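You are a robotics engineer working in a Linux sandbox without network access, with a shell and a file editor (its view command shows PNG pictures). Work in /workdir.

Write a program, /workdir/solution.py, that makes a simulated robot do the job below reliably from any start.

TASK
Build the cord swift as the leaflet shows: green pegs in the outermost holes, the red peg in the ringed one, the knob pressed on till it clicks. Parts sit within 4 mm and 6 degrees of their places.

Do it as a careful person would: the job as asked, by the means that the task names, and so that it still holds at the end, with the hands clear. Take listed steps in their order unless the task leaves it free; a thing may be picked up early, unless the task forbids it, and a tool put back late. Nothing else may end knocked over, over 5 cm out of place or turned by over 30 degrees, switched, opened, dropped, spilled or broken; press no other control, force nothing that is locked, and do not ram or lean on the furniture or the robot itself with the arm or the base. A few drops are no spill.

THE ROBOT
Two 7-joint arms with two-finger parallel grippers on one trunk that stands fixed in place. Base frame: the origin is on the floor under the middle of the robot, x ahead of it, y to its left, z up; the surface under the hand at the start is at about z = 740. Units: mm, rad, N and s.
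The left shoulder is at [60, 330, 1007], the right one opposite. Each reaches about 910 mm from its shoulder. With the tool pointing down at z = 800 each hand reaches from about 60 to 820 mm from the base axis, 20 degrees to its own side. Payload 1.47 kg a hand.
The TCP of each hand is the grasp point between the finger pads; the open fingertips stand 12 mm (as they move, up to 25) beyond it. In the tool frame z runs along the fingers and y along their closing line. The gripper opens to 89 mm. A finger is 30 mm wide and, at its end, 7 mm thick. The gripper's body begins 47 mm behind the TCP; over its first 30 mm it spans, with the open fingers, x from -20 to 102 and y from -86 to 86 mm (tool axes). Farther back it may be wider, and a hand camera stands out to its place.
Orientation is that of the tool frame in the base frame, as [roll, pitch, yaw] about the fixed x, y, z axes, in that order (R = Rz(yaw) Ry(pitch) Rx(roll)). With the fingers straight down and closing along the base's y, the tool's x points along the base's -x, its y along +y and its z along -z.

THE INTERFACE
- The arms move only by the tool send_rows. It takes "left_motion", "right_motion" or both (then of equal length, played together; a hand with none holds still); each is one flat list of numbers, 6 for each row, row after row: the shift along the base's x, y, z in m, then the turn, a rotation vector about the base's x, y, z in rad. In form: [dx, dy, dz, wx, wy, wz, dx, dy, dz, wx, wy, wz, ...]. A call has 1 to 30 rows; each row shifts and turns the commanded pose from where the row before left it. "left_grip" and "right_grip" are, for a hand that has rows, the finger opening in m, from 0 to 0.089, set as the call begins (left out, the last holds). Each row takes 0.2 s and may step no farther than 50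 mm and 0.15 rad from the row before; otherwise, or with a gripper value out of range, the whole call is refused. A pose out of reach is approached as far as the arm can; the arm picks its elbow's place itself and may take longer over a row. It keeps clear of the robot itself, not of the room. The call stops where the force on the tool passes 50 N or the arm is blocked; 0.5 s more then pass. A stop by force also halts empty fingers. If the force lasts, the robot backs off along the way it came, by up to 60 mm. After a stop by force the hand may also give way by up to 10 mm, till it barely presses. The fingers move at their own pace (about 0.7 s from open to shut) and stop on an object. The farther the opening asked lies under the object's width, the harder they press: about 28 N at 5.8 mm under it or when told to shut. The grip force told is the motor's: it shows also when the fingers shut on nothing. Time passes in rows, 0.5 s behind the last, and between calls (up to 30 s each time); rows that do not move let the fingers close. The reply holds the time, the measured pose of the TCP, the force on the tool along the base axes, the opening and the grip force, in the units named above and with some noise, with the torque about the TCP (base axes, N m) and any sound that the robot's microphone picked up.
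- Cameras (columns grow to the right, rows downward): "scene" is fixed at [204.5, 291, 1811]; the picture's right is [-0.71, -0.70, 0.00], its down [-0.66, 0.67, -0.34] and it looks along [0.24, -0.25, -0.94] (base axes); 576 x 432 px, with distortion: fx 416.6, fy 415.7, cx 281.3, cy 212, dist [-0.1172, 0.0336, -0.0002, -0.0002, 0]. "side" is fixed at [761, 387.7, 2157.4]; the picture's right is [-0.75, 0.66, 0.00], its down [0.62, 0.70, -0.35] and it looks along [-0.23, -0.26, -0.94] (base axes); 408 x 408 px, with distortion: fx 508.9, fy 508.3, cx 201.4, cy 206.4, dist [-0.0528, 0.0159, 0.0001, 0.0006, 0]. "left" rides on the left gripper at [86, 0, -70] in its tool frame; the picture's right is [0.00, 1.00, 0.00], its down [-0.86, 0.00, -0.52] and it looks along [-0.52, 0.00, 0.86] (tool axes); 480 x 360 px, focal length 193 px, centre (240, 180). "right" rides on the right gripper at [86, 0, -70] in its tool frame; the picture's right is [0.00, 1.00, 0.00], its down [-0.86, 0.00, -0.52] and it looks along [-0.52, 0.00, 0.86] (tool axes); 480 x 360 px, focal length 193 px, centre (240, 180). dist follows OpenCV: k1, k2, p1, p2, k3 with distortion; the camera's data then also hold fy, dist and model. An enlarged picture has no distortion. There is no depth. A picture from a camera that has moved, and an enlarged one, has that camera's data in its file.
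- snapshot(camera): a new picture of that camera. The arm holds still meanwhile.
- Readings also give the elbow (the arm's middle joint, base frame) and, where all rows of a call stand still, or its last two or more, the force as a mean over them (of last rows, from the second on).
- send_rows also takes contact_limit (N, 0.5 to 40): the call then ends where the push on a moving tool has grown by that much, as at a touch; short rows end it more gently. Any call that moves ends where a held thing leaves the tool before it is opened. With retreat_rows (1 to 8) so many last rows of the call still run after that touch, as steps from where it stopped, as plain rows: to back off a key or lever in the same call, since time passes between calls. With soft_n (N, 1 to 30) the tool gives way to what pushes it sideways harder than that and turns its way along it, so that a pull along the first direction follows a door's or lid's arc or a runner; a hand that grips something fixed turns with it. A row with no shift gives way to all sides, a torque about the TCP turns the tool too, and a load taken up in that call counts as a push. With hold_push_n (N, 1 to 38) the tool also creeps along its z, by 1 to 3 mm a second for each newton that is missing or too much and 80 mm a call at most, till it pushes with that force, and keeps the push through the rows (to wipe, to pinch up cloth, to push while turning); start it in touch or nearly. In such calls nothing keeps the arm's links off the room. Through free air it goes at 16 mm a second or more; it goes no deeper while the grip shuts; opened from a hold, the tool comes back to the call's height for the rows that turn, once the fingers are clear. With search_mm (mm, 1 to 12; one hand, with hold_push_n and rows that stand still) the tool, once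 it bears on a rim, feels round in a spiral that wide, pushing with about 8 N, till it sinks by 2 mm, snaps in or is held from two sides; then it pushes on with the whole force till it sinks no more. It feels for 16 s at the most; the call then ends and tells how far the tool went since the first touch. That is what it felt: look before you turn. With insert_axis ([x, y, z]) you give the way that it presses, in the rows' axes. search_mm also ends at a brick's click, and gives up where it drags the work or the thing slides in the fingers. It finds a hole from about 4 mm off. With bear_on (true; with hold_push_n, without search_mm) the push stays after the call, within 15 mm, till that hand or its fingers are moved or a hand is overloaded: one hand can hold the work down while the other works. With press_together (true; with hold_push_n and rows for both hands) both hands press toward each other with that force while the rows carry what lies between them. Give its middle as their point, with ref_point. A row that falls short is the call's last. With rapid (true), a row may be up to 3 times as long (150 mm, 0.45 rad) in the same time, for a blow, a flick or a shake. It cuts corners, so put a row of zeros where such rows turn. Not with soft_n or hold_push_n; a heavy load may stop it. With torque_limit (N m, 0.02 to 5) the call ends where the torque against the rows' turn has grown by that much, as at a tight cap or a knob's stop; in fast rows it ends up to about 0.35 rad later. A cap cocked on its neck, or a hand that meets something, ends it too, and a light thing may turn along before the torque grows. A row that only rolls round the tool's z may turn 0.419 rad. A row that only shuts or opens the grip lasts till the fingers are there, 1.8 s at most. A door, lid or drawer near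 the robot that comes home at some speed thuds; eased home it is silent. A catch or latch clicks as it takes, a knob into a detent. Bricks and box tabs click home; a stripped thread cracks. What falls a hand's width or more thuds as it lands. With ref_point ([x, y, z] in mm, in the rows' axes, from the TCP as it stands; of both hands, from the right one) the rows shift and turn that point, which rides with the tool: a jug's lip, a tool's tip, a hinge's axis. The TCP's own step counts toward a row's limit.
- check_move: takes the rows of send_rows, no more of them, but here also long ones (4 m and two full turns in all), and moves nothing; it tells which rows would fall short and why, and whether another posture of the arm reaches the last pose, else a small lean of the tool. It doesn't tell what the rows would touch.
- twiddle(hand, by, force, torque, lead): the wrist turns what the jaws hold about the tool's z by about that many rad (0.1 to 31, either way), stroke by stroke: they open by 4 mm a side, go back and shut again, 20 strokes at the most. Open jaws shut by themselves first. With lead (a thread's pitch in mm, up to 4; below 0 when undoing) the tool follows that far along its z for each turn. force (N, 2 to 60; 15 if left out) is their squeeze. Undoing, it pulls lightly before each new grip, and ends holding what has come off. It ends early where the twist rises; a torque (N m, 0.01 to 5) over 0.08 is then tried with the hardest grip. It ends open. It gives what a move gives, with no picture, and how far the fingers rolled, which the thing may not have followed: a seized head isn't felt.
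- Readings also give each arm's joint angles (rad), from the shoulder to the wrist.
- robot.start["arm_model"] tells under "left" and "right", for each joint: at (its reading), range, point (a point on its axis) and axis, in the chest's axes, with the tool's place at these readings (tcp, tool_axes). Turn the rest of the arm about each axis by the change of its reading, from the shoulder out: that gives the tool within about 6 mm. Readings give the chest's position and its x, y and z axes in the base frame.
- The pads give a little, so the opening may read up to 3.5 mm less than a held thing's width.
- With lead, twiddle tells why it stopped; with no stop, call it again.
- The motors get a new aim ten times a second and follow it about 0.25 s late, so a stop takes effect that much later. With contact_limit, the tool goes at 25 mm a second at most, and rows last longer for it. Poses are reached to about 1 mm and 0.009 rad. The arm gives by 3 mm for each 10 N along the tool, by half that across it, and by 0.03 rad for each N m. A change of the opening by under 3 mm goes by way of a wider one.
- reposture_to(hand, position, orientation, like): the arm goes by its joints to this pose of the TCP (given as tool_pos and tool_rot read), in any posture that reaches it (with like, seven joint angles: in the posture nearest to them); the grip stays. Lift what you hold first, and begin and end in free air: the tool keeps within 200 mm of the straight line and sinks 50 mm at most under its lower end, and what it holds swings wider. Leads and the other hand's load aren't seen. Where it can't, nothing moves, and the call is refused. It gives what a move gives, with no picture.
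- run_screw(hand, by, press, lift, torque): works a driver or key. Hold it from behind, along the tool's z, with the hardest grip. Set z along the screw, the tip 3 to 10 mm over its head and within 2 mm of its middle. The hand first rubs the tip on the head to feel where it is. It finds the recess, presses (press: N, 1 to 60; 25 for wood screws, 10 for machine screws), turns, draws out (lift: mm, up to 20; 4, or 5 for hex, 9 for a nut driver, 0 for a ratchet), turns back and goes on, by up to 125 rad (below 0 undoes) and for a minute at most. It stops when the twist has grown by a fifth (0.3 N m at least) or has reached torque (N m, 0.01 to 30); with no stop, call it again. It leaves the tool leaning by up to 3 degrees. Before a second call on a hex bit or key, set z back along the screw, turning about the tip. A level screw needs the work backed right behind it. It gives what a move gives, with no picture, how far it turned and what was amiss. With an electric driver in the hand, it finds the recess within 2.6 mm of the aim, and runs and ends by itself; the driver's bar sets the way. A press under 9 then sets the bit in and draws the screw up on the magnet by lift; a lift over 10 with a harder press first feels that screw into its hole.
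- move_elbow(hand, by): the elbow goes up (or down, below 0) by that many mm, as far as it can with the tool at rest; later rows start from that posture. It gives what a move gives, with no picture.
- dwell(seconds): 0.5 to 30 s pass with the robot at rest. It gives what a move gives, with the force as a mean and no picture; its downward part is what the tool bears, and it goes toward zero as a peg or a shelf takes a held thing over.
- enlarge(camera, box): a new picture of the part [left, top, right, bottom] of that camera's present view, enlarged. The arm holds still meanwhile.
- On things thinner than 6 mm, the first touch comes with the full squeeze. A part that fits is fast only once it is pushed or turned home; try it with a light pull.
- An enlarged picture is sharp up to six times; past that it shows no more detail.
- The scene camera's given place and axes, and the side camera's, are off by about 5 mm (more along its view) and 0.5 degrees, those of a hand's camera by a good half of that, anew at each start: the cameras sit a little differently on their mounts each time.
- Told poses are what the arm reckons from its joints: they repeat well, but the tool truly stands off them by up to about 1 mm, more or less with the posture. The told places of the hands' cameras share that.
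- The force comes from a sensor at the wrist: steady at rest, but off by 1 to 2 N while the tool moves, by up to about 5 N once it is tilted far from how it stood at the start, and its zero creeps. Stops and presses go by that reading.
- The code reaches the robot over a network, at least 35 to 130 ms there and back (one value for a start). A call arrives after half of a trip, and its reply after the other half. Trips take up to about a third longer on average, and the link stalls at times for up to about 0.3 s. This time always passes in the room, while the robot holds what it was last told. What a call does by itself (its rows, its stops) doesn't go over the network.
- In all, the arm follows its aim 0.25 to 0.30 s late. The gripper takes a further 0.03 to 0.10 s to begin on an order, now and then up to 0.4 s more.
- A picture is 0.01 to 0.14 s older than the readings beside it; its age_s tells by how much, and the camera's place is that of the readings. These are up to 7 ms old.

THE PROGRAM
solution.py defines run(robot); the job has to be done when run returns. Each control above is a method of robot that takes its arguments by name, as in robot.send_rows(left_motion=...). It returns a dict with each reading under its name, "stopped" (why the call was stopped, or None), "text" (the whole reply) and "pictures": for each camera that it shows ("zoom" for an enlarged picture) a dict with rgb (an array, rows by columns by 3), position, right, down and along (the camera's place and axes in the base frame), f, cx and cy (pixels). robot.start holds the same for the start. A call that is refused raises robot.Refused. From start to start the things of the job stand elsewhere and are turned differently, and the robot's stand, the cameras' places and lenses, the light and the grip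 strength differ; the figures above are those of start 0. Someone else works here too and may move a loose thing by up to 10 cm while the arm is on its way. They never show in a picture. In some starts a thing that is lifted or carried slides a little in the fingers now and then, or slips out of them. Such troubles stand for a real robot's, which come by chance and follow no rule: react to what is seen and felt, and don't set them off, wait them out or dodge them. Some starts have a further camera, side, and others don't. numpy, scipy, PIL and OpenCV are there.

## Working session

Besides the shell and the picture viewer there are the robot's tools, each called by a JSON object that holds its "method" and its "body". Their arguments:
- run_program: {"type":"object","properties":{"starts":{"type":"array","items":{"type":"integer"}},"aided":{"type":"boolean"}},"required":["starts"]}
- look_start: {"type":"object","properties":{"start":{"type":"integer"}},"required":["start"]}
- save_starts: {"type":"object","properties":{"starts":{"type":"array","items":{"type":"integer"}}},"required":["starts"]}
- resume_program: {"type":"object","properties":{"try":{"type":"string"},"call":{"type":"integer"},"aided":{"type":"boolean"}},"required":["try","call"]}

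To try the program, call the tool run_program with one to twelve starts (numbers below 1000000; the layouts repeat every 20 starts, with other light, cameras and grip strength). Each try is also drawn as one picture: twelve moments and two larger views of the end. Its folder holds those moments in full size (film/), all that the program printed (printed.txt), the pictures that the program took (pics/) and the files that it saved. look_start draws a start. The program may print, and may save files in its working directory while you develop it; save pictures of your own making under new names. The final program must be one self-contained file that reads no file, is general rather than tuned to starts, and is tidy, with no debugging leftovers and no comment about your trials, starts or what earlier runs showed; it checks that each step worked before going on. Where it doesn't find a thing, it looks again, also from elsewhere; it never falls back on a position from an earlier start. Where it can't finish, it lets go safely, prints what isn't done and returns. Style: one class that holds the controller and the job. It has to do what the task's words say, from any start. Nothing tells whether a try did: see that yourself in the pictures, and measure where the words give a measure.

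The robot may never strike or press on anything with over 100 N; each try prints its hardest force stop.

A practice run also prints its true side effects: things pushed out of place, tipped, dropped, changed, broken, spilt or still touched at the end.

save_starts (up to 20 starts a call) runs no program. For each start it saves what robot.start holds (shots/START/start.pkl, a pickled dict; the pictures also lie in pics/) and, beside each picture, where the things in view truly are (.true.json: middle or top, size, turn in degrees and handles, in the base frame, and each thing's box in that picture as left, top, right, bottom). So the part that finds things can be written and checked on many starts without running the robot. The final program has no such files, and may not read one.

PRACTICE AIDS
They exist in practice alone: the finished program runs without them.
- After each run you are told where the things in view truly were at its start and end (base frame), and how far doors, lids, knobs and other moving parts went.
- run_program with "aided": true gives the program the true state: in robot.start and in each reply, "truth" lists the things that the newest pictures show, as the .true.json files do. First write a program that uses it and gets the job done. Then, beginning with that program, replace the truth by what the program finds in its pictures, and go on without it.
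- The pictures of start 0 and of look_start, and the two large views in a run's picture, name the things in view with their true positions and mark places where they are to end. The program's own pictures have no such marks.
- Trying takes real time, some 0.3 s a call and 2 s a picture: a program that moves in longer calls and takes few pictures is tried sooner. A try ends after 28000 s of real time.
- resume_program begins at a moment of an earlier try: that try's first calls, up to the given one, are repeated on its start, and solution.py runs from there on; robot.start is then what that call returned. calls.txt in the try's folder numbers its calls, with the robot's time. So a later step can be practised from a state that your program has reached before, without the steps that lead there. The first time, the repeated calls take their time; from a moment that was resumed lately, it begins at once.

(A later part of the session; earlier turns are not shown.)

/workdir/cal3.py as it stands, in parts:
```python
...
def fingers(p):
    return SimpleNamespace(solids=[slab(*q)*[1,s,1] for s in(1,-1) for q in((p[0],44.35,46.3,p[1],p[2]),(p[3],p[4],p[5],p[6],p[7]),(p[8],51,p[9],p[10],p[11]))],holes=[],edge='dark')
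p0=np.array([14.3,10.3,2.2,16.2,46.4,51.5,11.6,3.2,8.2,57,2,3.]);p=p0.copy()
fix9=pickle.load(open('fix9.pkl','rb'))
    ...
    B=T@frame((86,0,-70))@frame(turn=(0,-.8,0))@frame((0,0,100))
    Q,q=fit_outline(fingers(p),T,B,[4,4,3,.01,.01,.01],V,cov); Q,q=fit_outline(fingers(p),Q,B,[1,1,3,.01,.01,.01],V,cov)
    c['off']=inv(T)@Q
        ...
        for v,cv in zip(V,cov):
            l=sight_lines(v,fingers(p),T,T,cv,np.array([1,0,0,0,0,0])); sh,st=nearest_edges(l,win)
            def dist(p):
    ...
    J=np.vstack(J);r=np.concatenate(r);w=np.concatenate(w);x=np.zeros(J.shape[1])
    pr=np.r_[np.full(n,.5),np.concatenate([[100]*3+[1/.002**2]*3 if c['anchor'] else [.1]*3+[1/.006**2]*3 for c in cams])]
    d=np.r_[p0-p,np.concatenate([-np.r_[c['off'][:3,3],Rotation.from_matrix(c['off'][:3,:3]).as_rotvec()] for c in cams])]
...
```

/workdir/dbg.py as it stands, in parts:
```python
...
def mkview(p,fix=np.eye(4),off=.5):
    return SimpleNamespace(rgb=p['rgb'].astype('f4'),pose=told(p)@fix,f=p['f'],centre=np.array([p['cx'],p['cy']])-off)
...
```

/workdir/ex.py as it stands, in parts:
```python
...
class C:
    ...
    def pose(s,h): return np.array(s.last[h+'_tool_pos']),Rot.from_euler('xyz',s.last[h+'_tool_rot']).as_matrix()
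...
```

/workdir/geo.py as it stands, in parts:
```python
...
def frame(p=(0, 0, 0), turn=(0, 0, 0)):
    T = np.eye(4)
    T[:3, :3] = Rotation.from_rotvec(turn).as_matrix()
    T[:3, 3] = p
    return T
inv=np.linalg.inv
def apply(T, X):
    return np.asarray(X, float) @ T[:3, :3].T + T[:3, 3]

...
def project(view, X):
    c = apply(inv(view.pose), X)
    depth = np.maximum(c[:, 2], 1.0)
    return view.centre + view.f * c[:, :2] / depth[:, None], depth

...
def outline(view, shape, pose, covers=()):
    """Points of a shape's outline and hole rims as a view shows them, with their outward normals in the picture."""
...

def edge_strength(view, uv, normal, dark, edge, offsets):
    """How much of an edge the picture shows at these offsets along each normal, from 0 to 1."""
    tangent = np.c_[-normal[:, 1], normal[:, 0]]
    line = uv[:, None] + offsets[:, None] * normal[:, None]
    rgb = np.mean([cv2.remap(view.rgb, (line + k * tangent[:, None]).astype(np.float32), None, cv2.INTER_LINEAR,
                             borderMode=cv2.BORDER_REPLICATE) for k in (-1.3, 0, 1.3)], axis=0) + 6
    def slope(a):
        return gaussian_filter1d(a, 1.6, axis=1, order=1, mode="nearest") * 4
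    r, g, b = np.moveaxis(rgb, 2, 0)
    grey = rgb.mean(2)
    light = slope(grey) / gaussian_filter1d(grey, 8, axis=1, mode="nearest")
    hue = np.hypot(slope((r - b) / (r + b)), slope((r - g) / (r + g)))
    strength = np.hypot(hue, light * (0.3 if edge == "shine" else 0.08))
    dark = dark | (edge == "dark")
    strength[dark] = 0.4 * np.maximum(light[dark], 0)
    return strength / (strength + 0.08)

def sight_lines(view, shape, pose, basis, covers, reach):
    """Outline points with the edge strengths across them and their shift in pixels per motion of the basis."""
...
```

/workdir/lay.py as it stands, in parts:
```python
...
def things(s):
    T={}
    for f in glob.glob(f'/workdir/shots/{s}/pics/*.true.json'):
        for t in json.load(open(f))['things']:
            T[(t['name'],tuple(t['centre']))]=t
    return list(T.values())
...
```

View /workdir/v/a.png

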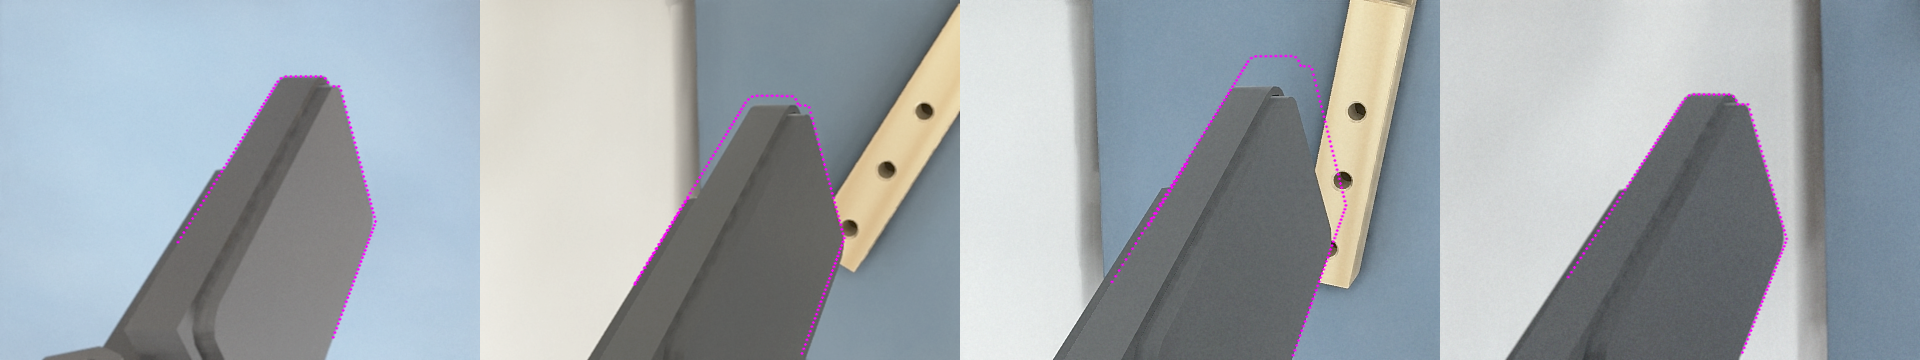

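```bash
cd /workdir; python3 - <<'EOF'
s=open('geo.py').read()
i=s.index('def edge_strength')
s=s[:i]+'''def edge_strength(rgb, slope, mean, kind):
    """From 0 to 1, how much of an edge of that kind lies across the direction in which slope() differentiates."""
    r, g, b = np.moveaxis(rgb + 6, -1, 0)
    grey = (r + g + b) / 3
    light = slope(grey) / mean(grey)
    if kind == "dark":
        strength = 0.4 * np.maximum(light, 0)
    else:
        hue = np.hypot(slope((r - b) / (r + b)), slope((r - g) / (r + g)))
        strength = np.hypot(hue, light * (0.3 if kind == "shine" else 0.08))
    return strength / (strength + 0.08)

def edge_maps(view, kind):
    """The edge strength at every pixel, for each of 16 directions."""
    if kind not in view.maps:
        angle = (np.arange(16) * np.pi / 8).astype(np.float32)[:, None, None]

        def slope(a):
            a = cv2.GaussianBlur(a, (0, 0), 0.8)
            return np.cos(angle) * cv2.Sobel(a, -1, 1, 0) / 4 + np.sin(angle) * cv2.Sobel(a, -1, 0, 1) / 4

        view.maps[kind] = edge_strength(view.rgb, slope, lambda a: cv2.GaussianBlur(a, (0, 0), 4), kind)
    return view.maps[kind]

def sight(view, shape, pose, basis, covers):
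    """A shape's outline in a view, and how many pixels each point moves as the shape moves in the basis."""
    P, normal, rim = outline(view, shape, pose, covers)
    X = apply(pose, P)
    uv, depth = project(view, X)
    pull = np.concatenate([np.broadcast_to(np.eye(2) * view.f, (len(P), 2, 2)), (view.centre - uv)[..., None]], 2)
    pull = pull / depth[:, None, None] @ view.pose[:3, :3].T @ basis[:3, :3]
    flow = np.concatenate([pull, np.cross(apply(inv(basis), X)[:, None], pull)], 2)
    return SimpleNamespace(view=view, uv=uv, normal=normal, rim=rim, flow=flow, scale=view.f / depth,
                           J=np.einsum("ni,nij->nj", normal, flow), kinds=((shape.edge, ~rim), ("dark", rim)))

def outline_scores(seen, moves, blur):
    """For each of the moves, how much edge lies under the outline."""
    score = np.zeros(len(moves))
    stride = 1 + len(seen.uv) // 200
    for kind, which in seen.kinds:
        i = np.flatnonzero(which)[::stride]
        if len(i):
            way = np.rint(np.arctan2(seen.normal[i, 1], seen.normal[i, 0]) * 8 / np.pi).astype(int) % 16
            maps = np.array([cv2.GaussianBlur(m, (0, 0), blur) for m in edge_maps(seen.view, kind)])
            u, v = (np.rint(seen.uv[i, k] + moves @ seen.flow[i, k].T).astype(int).clip(0, maps.shape[2 - k] - 1)
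                    for k in (0, 1))
            score += maps[way, v, u].sum(1) * stride
    return score

def nearest_edges(seen, window):
    """For each outline point, how far out along its normal the picture's edge lies, and how strong that is."""
    offsets = np.arange(-window - 4, window + 4.1, 0.5)
    line = seen.uv[:, None] + offsets[:, None] * seen.normal[:, None]
    tangent = seen.normal[:, None, ::-1] * [1, -1]
    rgb = np.mean([cv2.remap(seen.view.rgb, (line + k * tangent).astype(np.float32), None, cv2.INTER_LINEAR,
                             borderMode=cv2.BORDER_REPLICATE) for k in (-1.3, 0, 1.3)], axis=0)
    s = np.zeros(rgb.shape[:2])
    for kind, which in seen.kinds:
        s[which] = edge_strength(rgb[which], lambda a: 4 * gaussian_filter1d(a, 1.6, axis=1, order=1),
                                 lambda a: a.mean(1, keepdims=True), kind)
    peak = (s >= np.roll(s, 1, 1)) & (s >= np.roll(s, -1, 1)) & (s > 0.17) & (np.abs(offsets) <= window)
    k = np.argmax(peak * s * (1 - 0.3 * (offsets / window) ** 2), axis=1)
    rows = np.arange(len(k))
    a, b, c = s[rows, k - 1], s[rows, k], s[rows, k + 1]
    found = peak[rows, k]
    return (offsets[k] + 0.25 * (c - a) / np.maximum(2 * b - a - c, 1e-6)) * found, b * found

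def fit_outline(shape, pose, basis, sigma, views, covers):
    """Moves a pose till the shape's outline lies on the pictures' edges; sigma is how far it may be off, in the basis.
    Returns the pose and the share of the outline that found an edge."""
    sigma = np.asarray(sigma, float)
    move = np.zeros(6)

    def posed():
        return basis @ frame(move[:3], move[3:]) @ inv(basis) @ pose

    def sights():
        found = [sight(v, shape, posed(), basis @ frame(move[:3]), c) for v, c in zip(views, covers)]
        return [f for f in found if len(f.uv) >= 8]

    reach = 2.5 * sigma
    for _ in range(4):
        seen = sights()
        if not seen:
            return pose, 0.0
        gain = np.max([np.percentile(np.abs(s.J), 85, axis=0) for s in seen], axis=0) + 1e-6
        step = 1.5
        while np.prod(2 * np.rint(reach * gain / step) + 1) > 8000:
            step *= 1.15
        axes = [np.arange(-n, n + 1) * step / g for n, g in zip(np.rint(reach * gain / step), gain)]
        grid = np.stack(np.meshgrid(*axes), -1).reshape(-1, 6)
        score = sum(outline_scores(s, grid, 0.5 * step) for s in seen)
        move += grid[np.argmax(score * (1 - 0.008 * (((move + grid) / sigma) ** 2).sum(1)))]
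        reach = np.minimum(reach, 1.5 * step / gain)
        if step < 2:
            break
    for window in (4.0, 3.0, 3.0, 2.5, 2.5):
        seen = sights()
        if not seen:
            return pose, 0.0
        shift, strength = map(np.concatenate, zip(*[nearest_edges(s, window) for s in seen]))
        J = np.vstack([np.c_[s.J, ~s.rim, s.rim] for s in seen])
        noise = np.concatenate([0.4 + 0.08 * s.scale for s in seen])
        prior = np.r_[sigma, 0.3, 0.3] ** -2
        change = np.zeros(8)
        for _ in range(4):
            miss = (shift - J @ change) / noise
            weight = strength / (1 + miss**2 / window) ** 2 / noise**2 * min(1, 120 / len(J))
            change = np.linalg.solve(J.T @ (J * weight[:, None]) + np.diag(prior),
                                     J.T @ (weight * shift) - prior * np.r_[move, 0, 0])
        move += change[:6]
    return posed(), float(np.mean((strength > 0) & (np.abs(miss) < 2)))
'''
open('geo.py','w').write(s)
s=open('dbg.py').read().replace("-off)","-off,maps={})"); open('dbg.py','w').write(s)
s=open('cal3.py').read()
s=s.replace("l=sight_lines(v,fingers(p),T,T,cv,np.array([1,0,0,0,0,0]))","l=sight(v,fingers(p),T,T,cv)")
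s=s.replace("[4,4,3,.01,.01,.01],V,cov); Q,q=fit_outline(fingers(p),Q,B,[1,1,3,.01,.01,.01],V,cov)","[3,3,3,.005,.005,.005],V,cov); print(round(q,2),end=' ')")
s=s.replace("p0=np.array([14.3,10.3,2.2,16.2,46.4,51.5,11.6,3.2,8.2,57,2,3.])","p0=np.array([14.,10.3,1.,16.3,46.3,51.4,11.4,3.2,8.2,57.3,2,3.])").replace("np.full(n,.5)","np.full(n,5.)")
open('cal3.py','w').write(s)
EOF
time python3 cal3.py
```

```text
0.78 0.62 0.7 0.64 0.79 0.67 0.75 0.68 0.68 0.74 0.67 0.71 0.6 0.53 0.69 0.74 0.68 0.68 [14.12 10.32  1.24 16.36 46.16 51.32 11.22  3.39  8.35 57.7   1.82  3.  ] 0.29
[14.13 10.31  1.31 16.28 46.19 51.36 11.27  3.35  8.62 57.99  1.51  3.24] 0.249
[14.03 10.32  0.94 16.32 46.26 51.4  11.41  3.45  8.62 58.07  1.61  3.16] 0.221
[13.95 10.32  0.61 16.4  46.26 51.4  11.41  3.43  8.61 58.14  1.68  3.14] 0.22
[13.89 10.32  0.37 16.51 46.23 51.36 11.35  3.43  8.69 58.13  1.64  3.13] 0.187
[13.87 10.32  0.29 16.48 46.27 51.4  11.42  3.45  8.64 58.18  1.75  3.17] 0.187
[[-0.22  0.37 -0.03 -0.05  0.01 -0.09]
 [ 0.37  0.01 -0.03 -0.04 -0.06  0.04]
 [-2.29  0.8   1.6   0.07 -0.03  0.02]
 [-0.56  0.54  5.64 -0.22  0.1   0.11]
 [ 4.59  4.17 -2.6   0.22 -0.11 -0.37]
 [ 0.36  0.46 -0.76 -0.43 -0.16 -0.15]
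 [ 0.01 -0.82  0.45  0.16  0.08  0.06]
 [-2.02 -1.17  4.1  -0.02 -0.27 -0.06]
 [ 0.07  3.33  2.39  0.09 -0.07 -0.02]
 [ 0.66 -2.51  1.62 -0.23  0.09  0.15]
 [-1.21 -0.19  1.95  0.5   0.07  0.03]
 [-2.95  2.01  5.45 -0.31 -0.22  0.06]
 [-0.3   1.52  1.94 -0.15  0.04  0.18]
 [ 1.26 -0.5   3.55 -0.05 -0.02  0.32]
 [-1.59  1.08  1.59  0.17  0.11  0.22]
 [-3.16  0.21  2.58 -0.04  0.19 -0.  ]
 [-0.14  1.81  0.96 -0.04  0.51 -0.12]
 [ 3.63 -0.52 -1.97 -0.38  0.08 -0.07]]
[-0.22885714  0.63945668  1.77962743 -0.04019008  0.02520175  0.02302711] [2.06076235 1.63603653 2.23989544 0.23587499 0.17658549 0.15817527]
real	0m6.542s
user	0m10.172s
sys	0m0.299s
```

View /workdir/v/a.png

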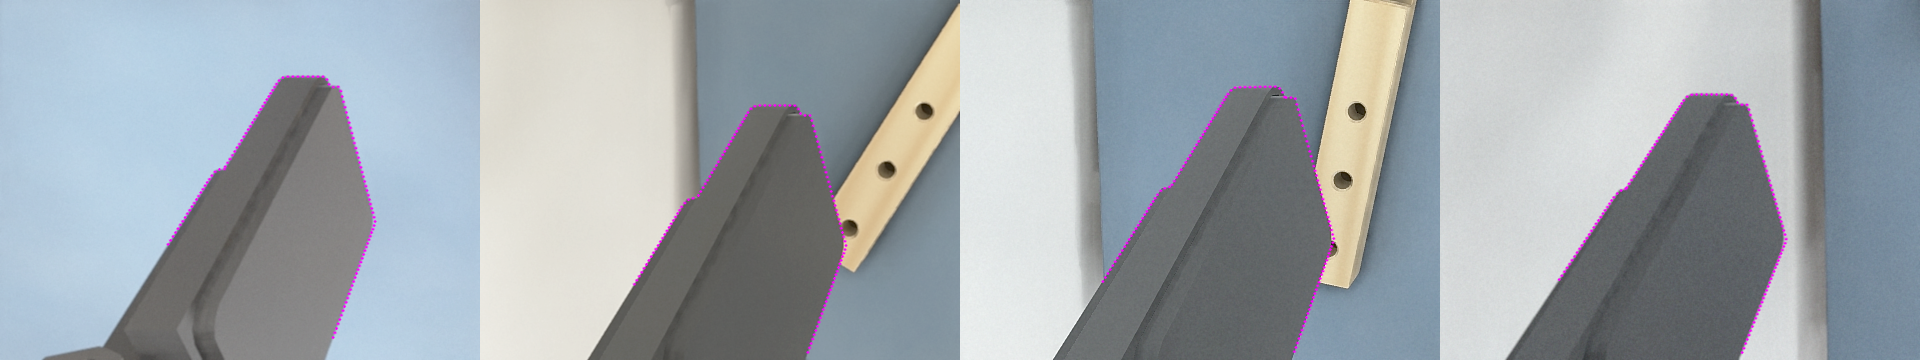

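```bash
cd /workdir
cat > col.py <<'EOF'
import geo as G,glob,json
from geo import *; from dbg import *; from lay import things
D={}
def add(s,p):
    v=mkview(p); rgb=v.rgb+4
    blue=(rgb[...,2]-rgb[...,0])/(rgb[...,2]+rgb[...,0])
    m=blue>max(.06,np.percentile(blue,92)*.6)
    if m.mean()<.05: return
    ref=np.median(rgb[m],0)
    def f(c): l=np.log(c/ref); return np.c_[l[:,0]-l[:,2],l[:,0]-l[:,1],l.mean(1)]
    D.setdefault('table',[]).append(f(rgb[m][::400])); D.setdefault('ref',[]).append(np.log(ref[None]/128)@np.array([[1,0,-1],[1,-1,0],[1/3]*3]).T)
    for t in things(s):
        if 'size' not in t or 'batt' in t['name']: continue
        n=t['name'];T=frame((*t['centre'][:2],t['foot_top_z'][1]),(0,0,np.radians(t['yaw'])))
        if 'foot' in n: X=[(x,0,0) for x in(-100,-60,60,100)]
        elif 'arm' in n: X=[(x,0,0) for x in(-100,-45,45,100)]
        elif 'spacer' in n: X=[(15,0,0),(-15,0,0),(0,15,0)]
        elif 'collar' in n: X=[(10,0,0),(-10,0,0),(0,10,0),(0,-10,0)]
        elif 'knob' in n: X=[(0,0,-16),(6,0,-16),(-6,0,-16)]
        elif 'block' in n: X=[(x,y,0) for x in(-135,135) for y in(-14,14)]
        elif 'peg' in n: X=[(0,0,-12)]
        elif 'leaf' in n: X=[(x,-85,-250) for x in(-195,-60,195)]
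        else: continue
        uv=project(v,apply(T,X))[0].round().astype(int); uv=uv[(uv[:,0]>20)&(uv[:,0]<460)&(uv[:,1]>0)&(uv[:,1]<205)]
        if len(uv): D.setdefault(n,[]).append(f(rgb[uv[:,1],uv[:,0]]))
for s in range(20):
    st=pickle.load(open(f'shots/{s}/start.pkl','rb'))
    for h in('left','right'): add(s,st['pictures'][h])
for fn in glob.glob('runs/008*/log.pkl'):
    for e in pickle.load(open(fn,'rb')):
        if e['tag'][0]=='s': add(int(fn.split('start')[1].split('/')[0]),e['pic'])
for n,a in D.items():
    a=np.vstack(a); print(f'{n:20s}',len(a),*[np.percentile(a[:,k],[2,10,50,90,98]).round(2) for k in range(3)])
EOF
python3 col.py
```

```text
table                12378 [-0.04 -0.03  0.    0.04  0.07] [-0.03 -0.02  0.    0.02  0.04] [-0.38 -0.19 -0.    0.12  0.21]
ref                  84 [-0.39 -0.37 -0.25 -0.19 -0.18] [-0.22 -0.21 -0.15 -0.12 -0.1 ] [-0.65 -0.44 -0.14 -0.04  0.02]
pale swift foot      189 [0.62 0.65 0.71 0.78 0.79] [0.25 0.26 0.3  0.33 0.35] [0.37 0.39 0.47 0.55 0.59]
dark swift foot      137 [0.61 0.67 0.75 0.81 0.85] [0.36 0.39 0.42 0.45 0.47] [-0.47 -0.39 -0.24 -0.1   0.02]
white spacer         133 [0.26 0.31 0.37 0.4  0.41] [0.13 0.15 0.18 0.2  0.21] [0.53 0.59 0.69 0.76 0.78]
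pale swift arm       129 [0.65 0.68 0.75 0.8  0.82] [0.26 0.28 0.32 0.35 0.35] [0.23 0.32 0.4  0.5  0.54]
dark swift arm       190 [0.59 0.63 0.71 0.8  0.86] [0.34 0.36 0.4  0.45 0.48] [-0.45 -0.38 -0.26 -0.16 -0.11]
short red peg        39 [0.88 1.04 1.22 1.44 1.53] [0.59 0.77 0.87 0.98 1.03] [-0.57 -0.51 -0.25 -0.04  0.01]
peg block            79 [0.61 0.76 0.87 0.92 0.95] [0.27 0.34 0.38 0.4  0.41] [-0.13 -0.01  0.2   0.35  0.51]
long green peg       99 [0.3  0.32 0.35 0.4  0.43] [-0.2  -0.17 -0.13 -0.08 -0.05] [-0.34 -0.23 -0.03  0.22  0.39]
brass collar         207 [0.4  0.78 1.2  1.4  1.53] [0.14 0.27 0.39 0.43 0.45] [-0.47 -0.08  0.2   0.49  0.59]
yellow ball knob     113 [0.9  1.16 1.48 1.6  1.66] [0.27 0.31 0.4  0.44 0.45] [-0.12 -0.01  0.17  0.4   0.52]
cord swift leaflet   43 [0.28 0.29 0.34 0.39 1.22] [0.14 0.16 0.18 0.2  0.56] [-1.4   0.3   0.72  0.78  0.83]
```

```bash
cd /workdir && ls && cat mot.py && cat geo.py
```

```text
cal1.py
cal2.py
cal3.py
col.py
dbg.py
ex.py
fix9.pkl
geo.py
lay.py
mot.py
pics
runs
shots
solution.py
start0
v
import numpy as np, cv2, pickle
from scipy.spatial.transform import Rotation
SHOULDER = {"left": np.array([60.0, 330.0, 1007.0]), "right": np.array([60.0, -330.0, 1007.0])}
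SIDE = {"left": 1, "right": -1}
def wrap(a): return (a + np.pi) % (2 * np.pi) - np.pi
def frame(p=(0,0,0), turn=(0,0,0)):
    T=np.eye(4); T[:3,:3]=Rotation.from_rotvec(turn).as_matrix(); T[:3,3]=p; return T
def tool_pose(p,yaw,tilt=0.0):
    return frame(p,(0,0,yaw))@frame(turn=(0,-tilt,0))@np.diag([1.,-1,-1,1])
def tool_yaw(T): return np.arctan2(T[0,1],-T[1,1])
def bearing(h,p): return np.arctan2(p[1]-SHOULDER[h][1],p[0]-SHOULDER[h][0])
class C:
    def __init__(s,robot):
        s.robot=robot; s.state=robot.start; s.aim={h:s.tool(h) for h in SIDE}; s.log=[]
    def tool(s,h):
        T=frame(s.state[h+'_tool_pos']); T[:3,:3]=Rotation.from_euler('xyz',s.state[h+'_tool_rot']).as_matrix(); return T
    def line(s,h,A,B,step=40):
        q7=SIDE[h]*s.state[h+'_joint angles'][6]
        a,b=bearing(h,A[:3,3]),bearing(h,B[:3,3])
        ya=a+q7+wrap(tool_yaw(A)-a-q7); yb=b+wrap(tool_yaw(B)-b)
        RA=Rotation.from_matrix((frame(turn=(0,0,-ya))@A)[:3,:3]); RB=Rotation.from_matrix((frame(turn=(0,0,-yb))@B)[:3,:3])
        w=(RB*RA.inv()).as_rotvec()
        n=int(max(np.linalg.norm(B[:3,3]-A[:3,3])/step,np.hypot(yb-ya,np.linalg.norm(w))/.14))+1
        out=[]
        for t in np.arange(1,n+1)/n:
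            T=frame(A[:3,3]*(1-t)+B[:3,3]*t,(0,0,ya+(yb-ya)*t))
            T[:3,:3]=T[:3,:3]@(Rotation.from_rotvec(w*t)*RA).as_matrix(); out.append(T)
        return out
    def go(s,h,B,grip=None,step=40,still=0,**k):
        path=s.line(h,s.aim[h],B,step)+[B]*still
        for i in range(0,len(path),30):
            rows=[];A=s.aim[h]
            for T in path[i:i+30]:
                rows+=list((T[:3,3]-A[:3,3])/1000)+list(Rotation.from_matrix(T[:3,:3]@A[:3,:3].T).as_rotvec());A=T
            kw={h+'_motion':[float(x) for x in rows]}
            if grip is not None: kw[h+'_grip']=grip/1000
            s.state=s.robot.send_rows(**kw,**k); s.aim[h]=A
            M=s.tool(h)
            if s.state['stopped'] or np.linalg.norm(M[:3,3]-A[:3,3])>4:
                print('SHORT',h,s.state['stopped'],M[:3,3],A[:3,3],s.state[h+'_joint angles']); s.aim[h]=M; return False
        return True
    def snap(s,h,tag,box=None):
        pic=s.robot.snapshot(camera=h)['pictures'][h] if box is None else s.robot.enlarge(camera=h,box=box)['pictures']['zoom']
        s.log.append(dict(tag=tag,hand=h,pic=pic,state={k:v for k,v in s.state.items() if k not in('pictures','text')}))
    def home(s,h):
        T=s.aim[h]; p=T[:3,3]; b=bearing(h,p); S=SHOULDER[h]
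        if abs(p[1])>400:
            s.go(h,frame([-50*np.cos(b),-50*np.sin(b),20])@T)
            T=s.aim[h]; B=frame(S)@frame(turn=(0,0,-b))@frame(-S)@T; B[0,3]=370
            s.go(h,B)
        s.go(h,tool_pose([370,SIDE[h]*290,1100],0,.2))
        e=s.state[h+'_elbow']
        s.state=s.robot.move_elbow(hand=h,by=60)
        print(h,e,s.state[h+'_elbow'],s.state[h+'_joint angles'],s.tool(h)[:3,3]-s.aim[h][:3,3])
import cv2
import numpy as np
from types import SimpleNamespace
from scipy.ndimage import gaussian_filter1d
from scipy.spatial.transform import Rotation

def wrap(a):
    return (a + np.pi) % (2 * np.pi) - np.pi

def frame(p=(0, 0, 0), turn=(0, 0, 0)):
    T = np.eye(4)
    T[:3, :3] = Rotation.from_rotvec(turn).as_matrix()
    T[:3, 3] = p
    return T
inv=np.linalg.inv
def apply(T, X):
    return np.asarray(X, float) @ T[:3, :3].T + T[:3, 3]

def box(xs, ys, zs):
    return np.array([(x, y, z) for x in xs for y in ys for z in zs], float)

def lathe(*profile, n=36):
    a = np.arange(n) * 2 * np.pi / n
    return np.vstack([np.c_[r * np.cos(a), r * np.sin(a), np.full(n, z)] for r, z in profile])

def bar(length, width, height, notch_up, holes=()):
    half, gap, ys = length / 2, width / 2 + 0.4, (-width / 2, width / 2)
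    web = (0, height / 2) if notch_up else (height / 2, height)
    solids = [box((gap, half), ys, (0, height)), box((-half, -gap), ys, (0, height)), box((-half, half), ys, web)]
    holes = [(0, 0, web[1])] + [(s * x, 0, height) for x in holes for s in (1, -1)]
    return SimpleNamespace(solids=solids, holes=holes, edge="colour")

def disc(r,h,c=1.5):
    return SimpleNamespace(solids=[lathe((r-c,0),(r,c),(r,h-c),(r-c,h))], holes=[(0,0,h)], edge="colour")

def finger_tip(width):
    return -30 + np.sqrt(55**2 - (width / 2 - 9) ** 2)

def project(view, X):
    c = apply(inv(view.pose), X)
    depth = np.maximum(c[:, 2], 1.0)
    return view.centre + view.f * c[:, :2] / depth[:, None], depth

def hulls(view, solids, pose):
    out = []
    for solid in solids:
        uv = project(view, apply(pose, solid))[0]
        order = cv2.convexHull(uv.astype(np.float32), returnPoints=False).ravel()
        out.append((solid[order], uv[order]))
    return out

def within(polygon, uv, margin=0.0):
    edge = np.roll(polygon, -1, axis=0) - polygon
    normal = np.c_[edge[:, 1], -edge[:, 0]] / (np.linalg.norm(edge, axis=1)[:, None] + 1e-9)
    return (uv @ normal.T - (polygon * normal).sum(1)).max(1) < margin

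def outline(view, shape, pose, covers=()):
    """Points of a shape's outline and hole rims as a view shows them, with their outward normals in the picture."""
    own = hulls(view, shape.solids, pose)
    loops = [(X, uv, False) for X, uv in own]
    for hole in shape.holes:
        rim = hulls(view, [lathe((5.4, -1.2), n=24) + hole], pose)[0]
        loops.append((*rim, True))
    points, normals, rims = [], [], []
    for X, uv, rim in loops:
        X, uv = np.vstack([X, X[:1]]), np.vstack([uv, uv[:1]])
        edge = np.diff(uv, axis=0)
        length = np.linalg.norm(edge, axis=1) + 1e-9
        run = np.r_[0, np.cumsum(length)]
        at = np.linspace(0, run[-1], int(np.clip(run[-1] / (3 if rim else 5), 16, 800)), endpoint=False)
        i = np.searchsorted(run, at, side="right") - 1
        t = ((at - run[i]) / length[i])[:, None]
        P, n = X[i] * (1 - t) + X[i + 1] * t, np.c_[edge[i, 1], -edge[i, 0]] / length[i, None]
        u = project(view, apply(pose, P))[0]
        keep = ((u > 4) & (u < np.array(view.rgb.shape[1::-1]) - 5)).all(1)
        for _, polygon in () if rim else own:
            keep &= ~within(polygon, u + 1.5 * n)
        for polygon in covers:
            keep &= ~within(polygon, u, 3.0)
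        points.append(P[keep]); normals.append(n[keep]); rims.append(np.full(keep.sum(), rim))
    return np.vstack(points), np.vstack(normals), np.concatenate(rims)

def edge_strength(rgb, slope, mean, kind):
    """From 0 to 1, how much of an edge of that kind lies across the direction in which slope() differentiates."""
    r, g, b = np.moveaxis(rgb + 6, -1, 0)
    grey = (r + g + b) / 3
    light = slope(grey) / mean(grey)
    if kind == "dark":
        strength = 0.4 * np.maximum(light, 0)
    else:
        hue = np.hypot(slope((r - b) / (r + b)), slope((r - g) / (r + g)))
        strength = np.hypot(hue, light * (0.3 if kind == "shine" else 0.08))
    return strength / (strength + 0.08)

def edge_maps(view, kind):
    """The edge strength at every pixel, for each of 16 directions."""
    if kind not in view.maps:
        angle = (np.arange(16) * np.pi / 8).astype(np.float32)[:, None, None]

        def slope(a):
            a = cv2.GaussianBlur(a, (0, 0), 0.8)
            return np.cos(angle) * cv2.Sobel(a, -1, 1, 0) / 4 + np.sin(angle) * cv2.Sobel(a, -1, 0, 1) / 4

        view.maps[kind] = edge_strength(view.rgb, slope, lambda a: cv2.GaussianBlur(a, (0, 0), 4), kind)
    return view.maps[kind]

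def sight(view, shape, pose, basis, covers):
    """A shape's outline in a view, and how many pixels each point moves as the shape moves in the basis."""
    P, normal, rim = outline(view, shape, pose, covers)
    X = apply(pose, P)
    uv, depth = project(view, X)
    pull = np.concatenate([np.broadcast_to(np.eye(2) * view.f, (len(P), 2, 2)), (view.centre - uv)[..., None]], 2)
    pull = pull / depth[:, None, None] @ view.pose[:3, :3].T @ basis[:3, :3]
    flow = np.concatenate([pull, np.cross(apply(inv(basis), X)[:, None], pull)], 2)
    return SimpleNamespace(view=view, uv=uv, normal=normal, rim=rim, flow=flow, scale=view.f / depth,
                           J=np.einsum("ni,nij->nj", normal, flow), kinds=((shape.edge, ~rim), ("dark", rim)))

def outline_scores(seen, moves, blur):
    """For each of the moves, how much edge lies under the outline."""
    score = np.zeros(len(moves))
    stride = 1 + len(seen.uv) // 200
    for kind, which in seen.kinds:
        i = np.flatnonzero(which)[::stride]
        if len(i):
            way = np.rint(np.arctan2(seen.normal[i, 1], seen.normal[i, 0]) * 8 / np.pi).astype(int) % 16
            maps = np.array([cv2.GaussianBlur(m, (0, 0), blur) for m in edge_maps(seen.view, kind)])
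            u, v = (np.rint(seen.uv[i, k] + moves @ seen.flow[i, k].T).astype(int).clip(0, maps.shape[2 - k] - 1)
                    for k in (0, 1))
            score += maps[way, v, u].sum(1) * stride
    return score

def nearest_edges(seen, window):
    """For each outline point, how far out along its normal the picture's edge lies, and how strong that is."""
    offsets = np.arange(-window - 4, window + 4.1, 0.5)
    line = seen.uv[:, None] + offsets[:, None] * seen.normal[:, None]
    tangent = seen.normal[:, None, ::-1] * [1, -1]
    rgb = np.mean([cv2.remap(seen.view.rgb, (line + k * tangent).astype(np.float32), None, cv2.INTER_LINEAR,
                             borderMode=cv2.BORDER_REPLICATE) for k in (-1.3, 0, 1.3)], axis=0)
    s = np.zeros(rgb.shape[:2])
    for kind, which in seen.kinds:
        s[which] = edge_strength(rgb[which], lambda a: 4 * gaussian_filter1d(a, 1.6, axis=1, order=1),
                                 lambda a: a.mean(1, keepdims=True), kind)
    peak = (s >= np.roll(s, 1, 1)) & (s >= np.roll(s, -1, 1)) & (s > 0.17) & (np.abs(offsets) <= window)
    k = np.argmax(peak * s * (1 - 0.3 * (offsets / window) ** 2), axis=1)
    rows = np.arange(len(k))
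    a, b, c = s[rows, k - 1], s[rows, k], s[rows, k + 1]
    found = peak[rows, k]
    return (offsets[k] + 0.25 * (c - a) / np.maximum(2 * b - a - c, 1e-6)) * found, b * found

def fit_outline(shape, pose, basis, sigma, views, covers):
    """Moves a pose till the shape's outline lies on the pictures' edges; sigma is how far it may be off, in the basis.
    Returns the pose and the share of the outline that found an edge."""
    sigma = np.asarray(sigma, float)
    move = np.zeros(6)

    def posed():
        return basis @ frame(move[:3], move[3:]) @ inv(basis) @ pose

    def sights():
        found = [sight(v, shape, posed(), basis @ frame(move[:3]), c) for v, c in zip(views, covers)]
        return [f for f in found if len(f.uv) >= 8]

    reach = 2.5 * sigma
    for _ in range(4):
        seen = sights()
        if not seen:
            return pose, 0.0
        gain = np.max([np.percentile(np.abs(s.J), 85, axis=0) for s in seen], axis=0) + 1e-6
        step = 1.5
        while np.prod(2 * np.rint(reach * gain / step) + 1) > 8000:
            step *= 1.15
        axes = [np.arange(-n, n + 1) * step / g for n, g in zip(np.rint(reach * gain / step), gain)]
        grid = np.stack(np.meshgrid(*axes), -1).reshape(-1, 6)
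        score = sum(outline_scores(s, grid, 0.5 * step) for s in seen)
        move += grid[np.argmax(score * (1 - 0.008 * (((move + grid) / sigma) ** 2).sum(1)))]
        reach = np.minimum(reach, 1.5 * step / gain)
        if step < 2:
            break
    for window in (4.0, 3.0, 3.0, 2.5, 2.5):
        seen = sights()
        if not seen:
            return pose, 0.0
        shift, strength = map(np.concatenate, zip(*[nearest_edges(s, window) for s in seen]))
        J = np.vstack([np.c_[s.J, ~s.rim, s.rim] for s in seen])
        noise = np.concatenate([0.4 + 0.08 * s.scale for s in seen])
        prior = np.r_[sigma, 0.3, 0.3] ** -2
        change = np.zeros(8)
        for _ in range(4):
            miss = (shift - J @ change) / noise
            weight = strength / (1 + miss**2 / window) ** 2 / noise**2 * min(1, 120 / len(J))
            change = np.linalg.solve(J.T @ (J * weight[:, None]) + np.diag(prior),
                                     J.T @ (weight * shift) - prior * np.r_[move, 0, 0])
        move += change[:6]
    return posed(), float(np.mean((strength > 0) & (np.abs(miss) < 2)))
```

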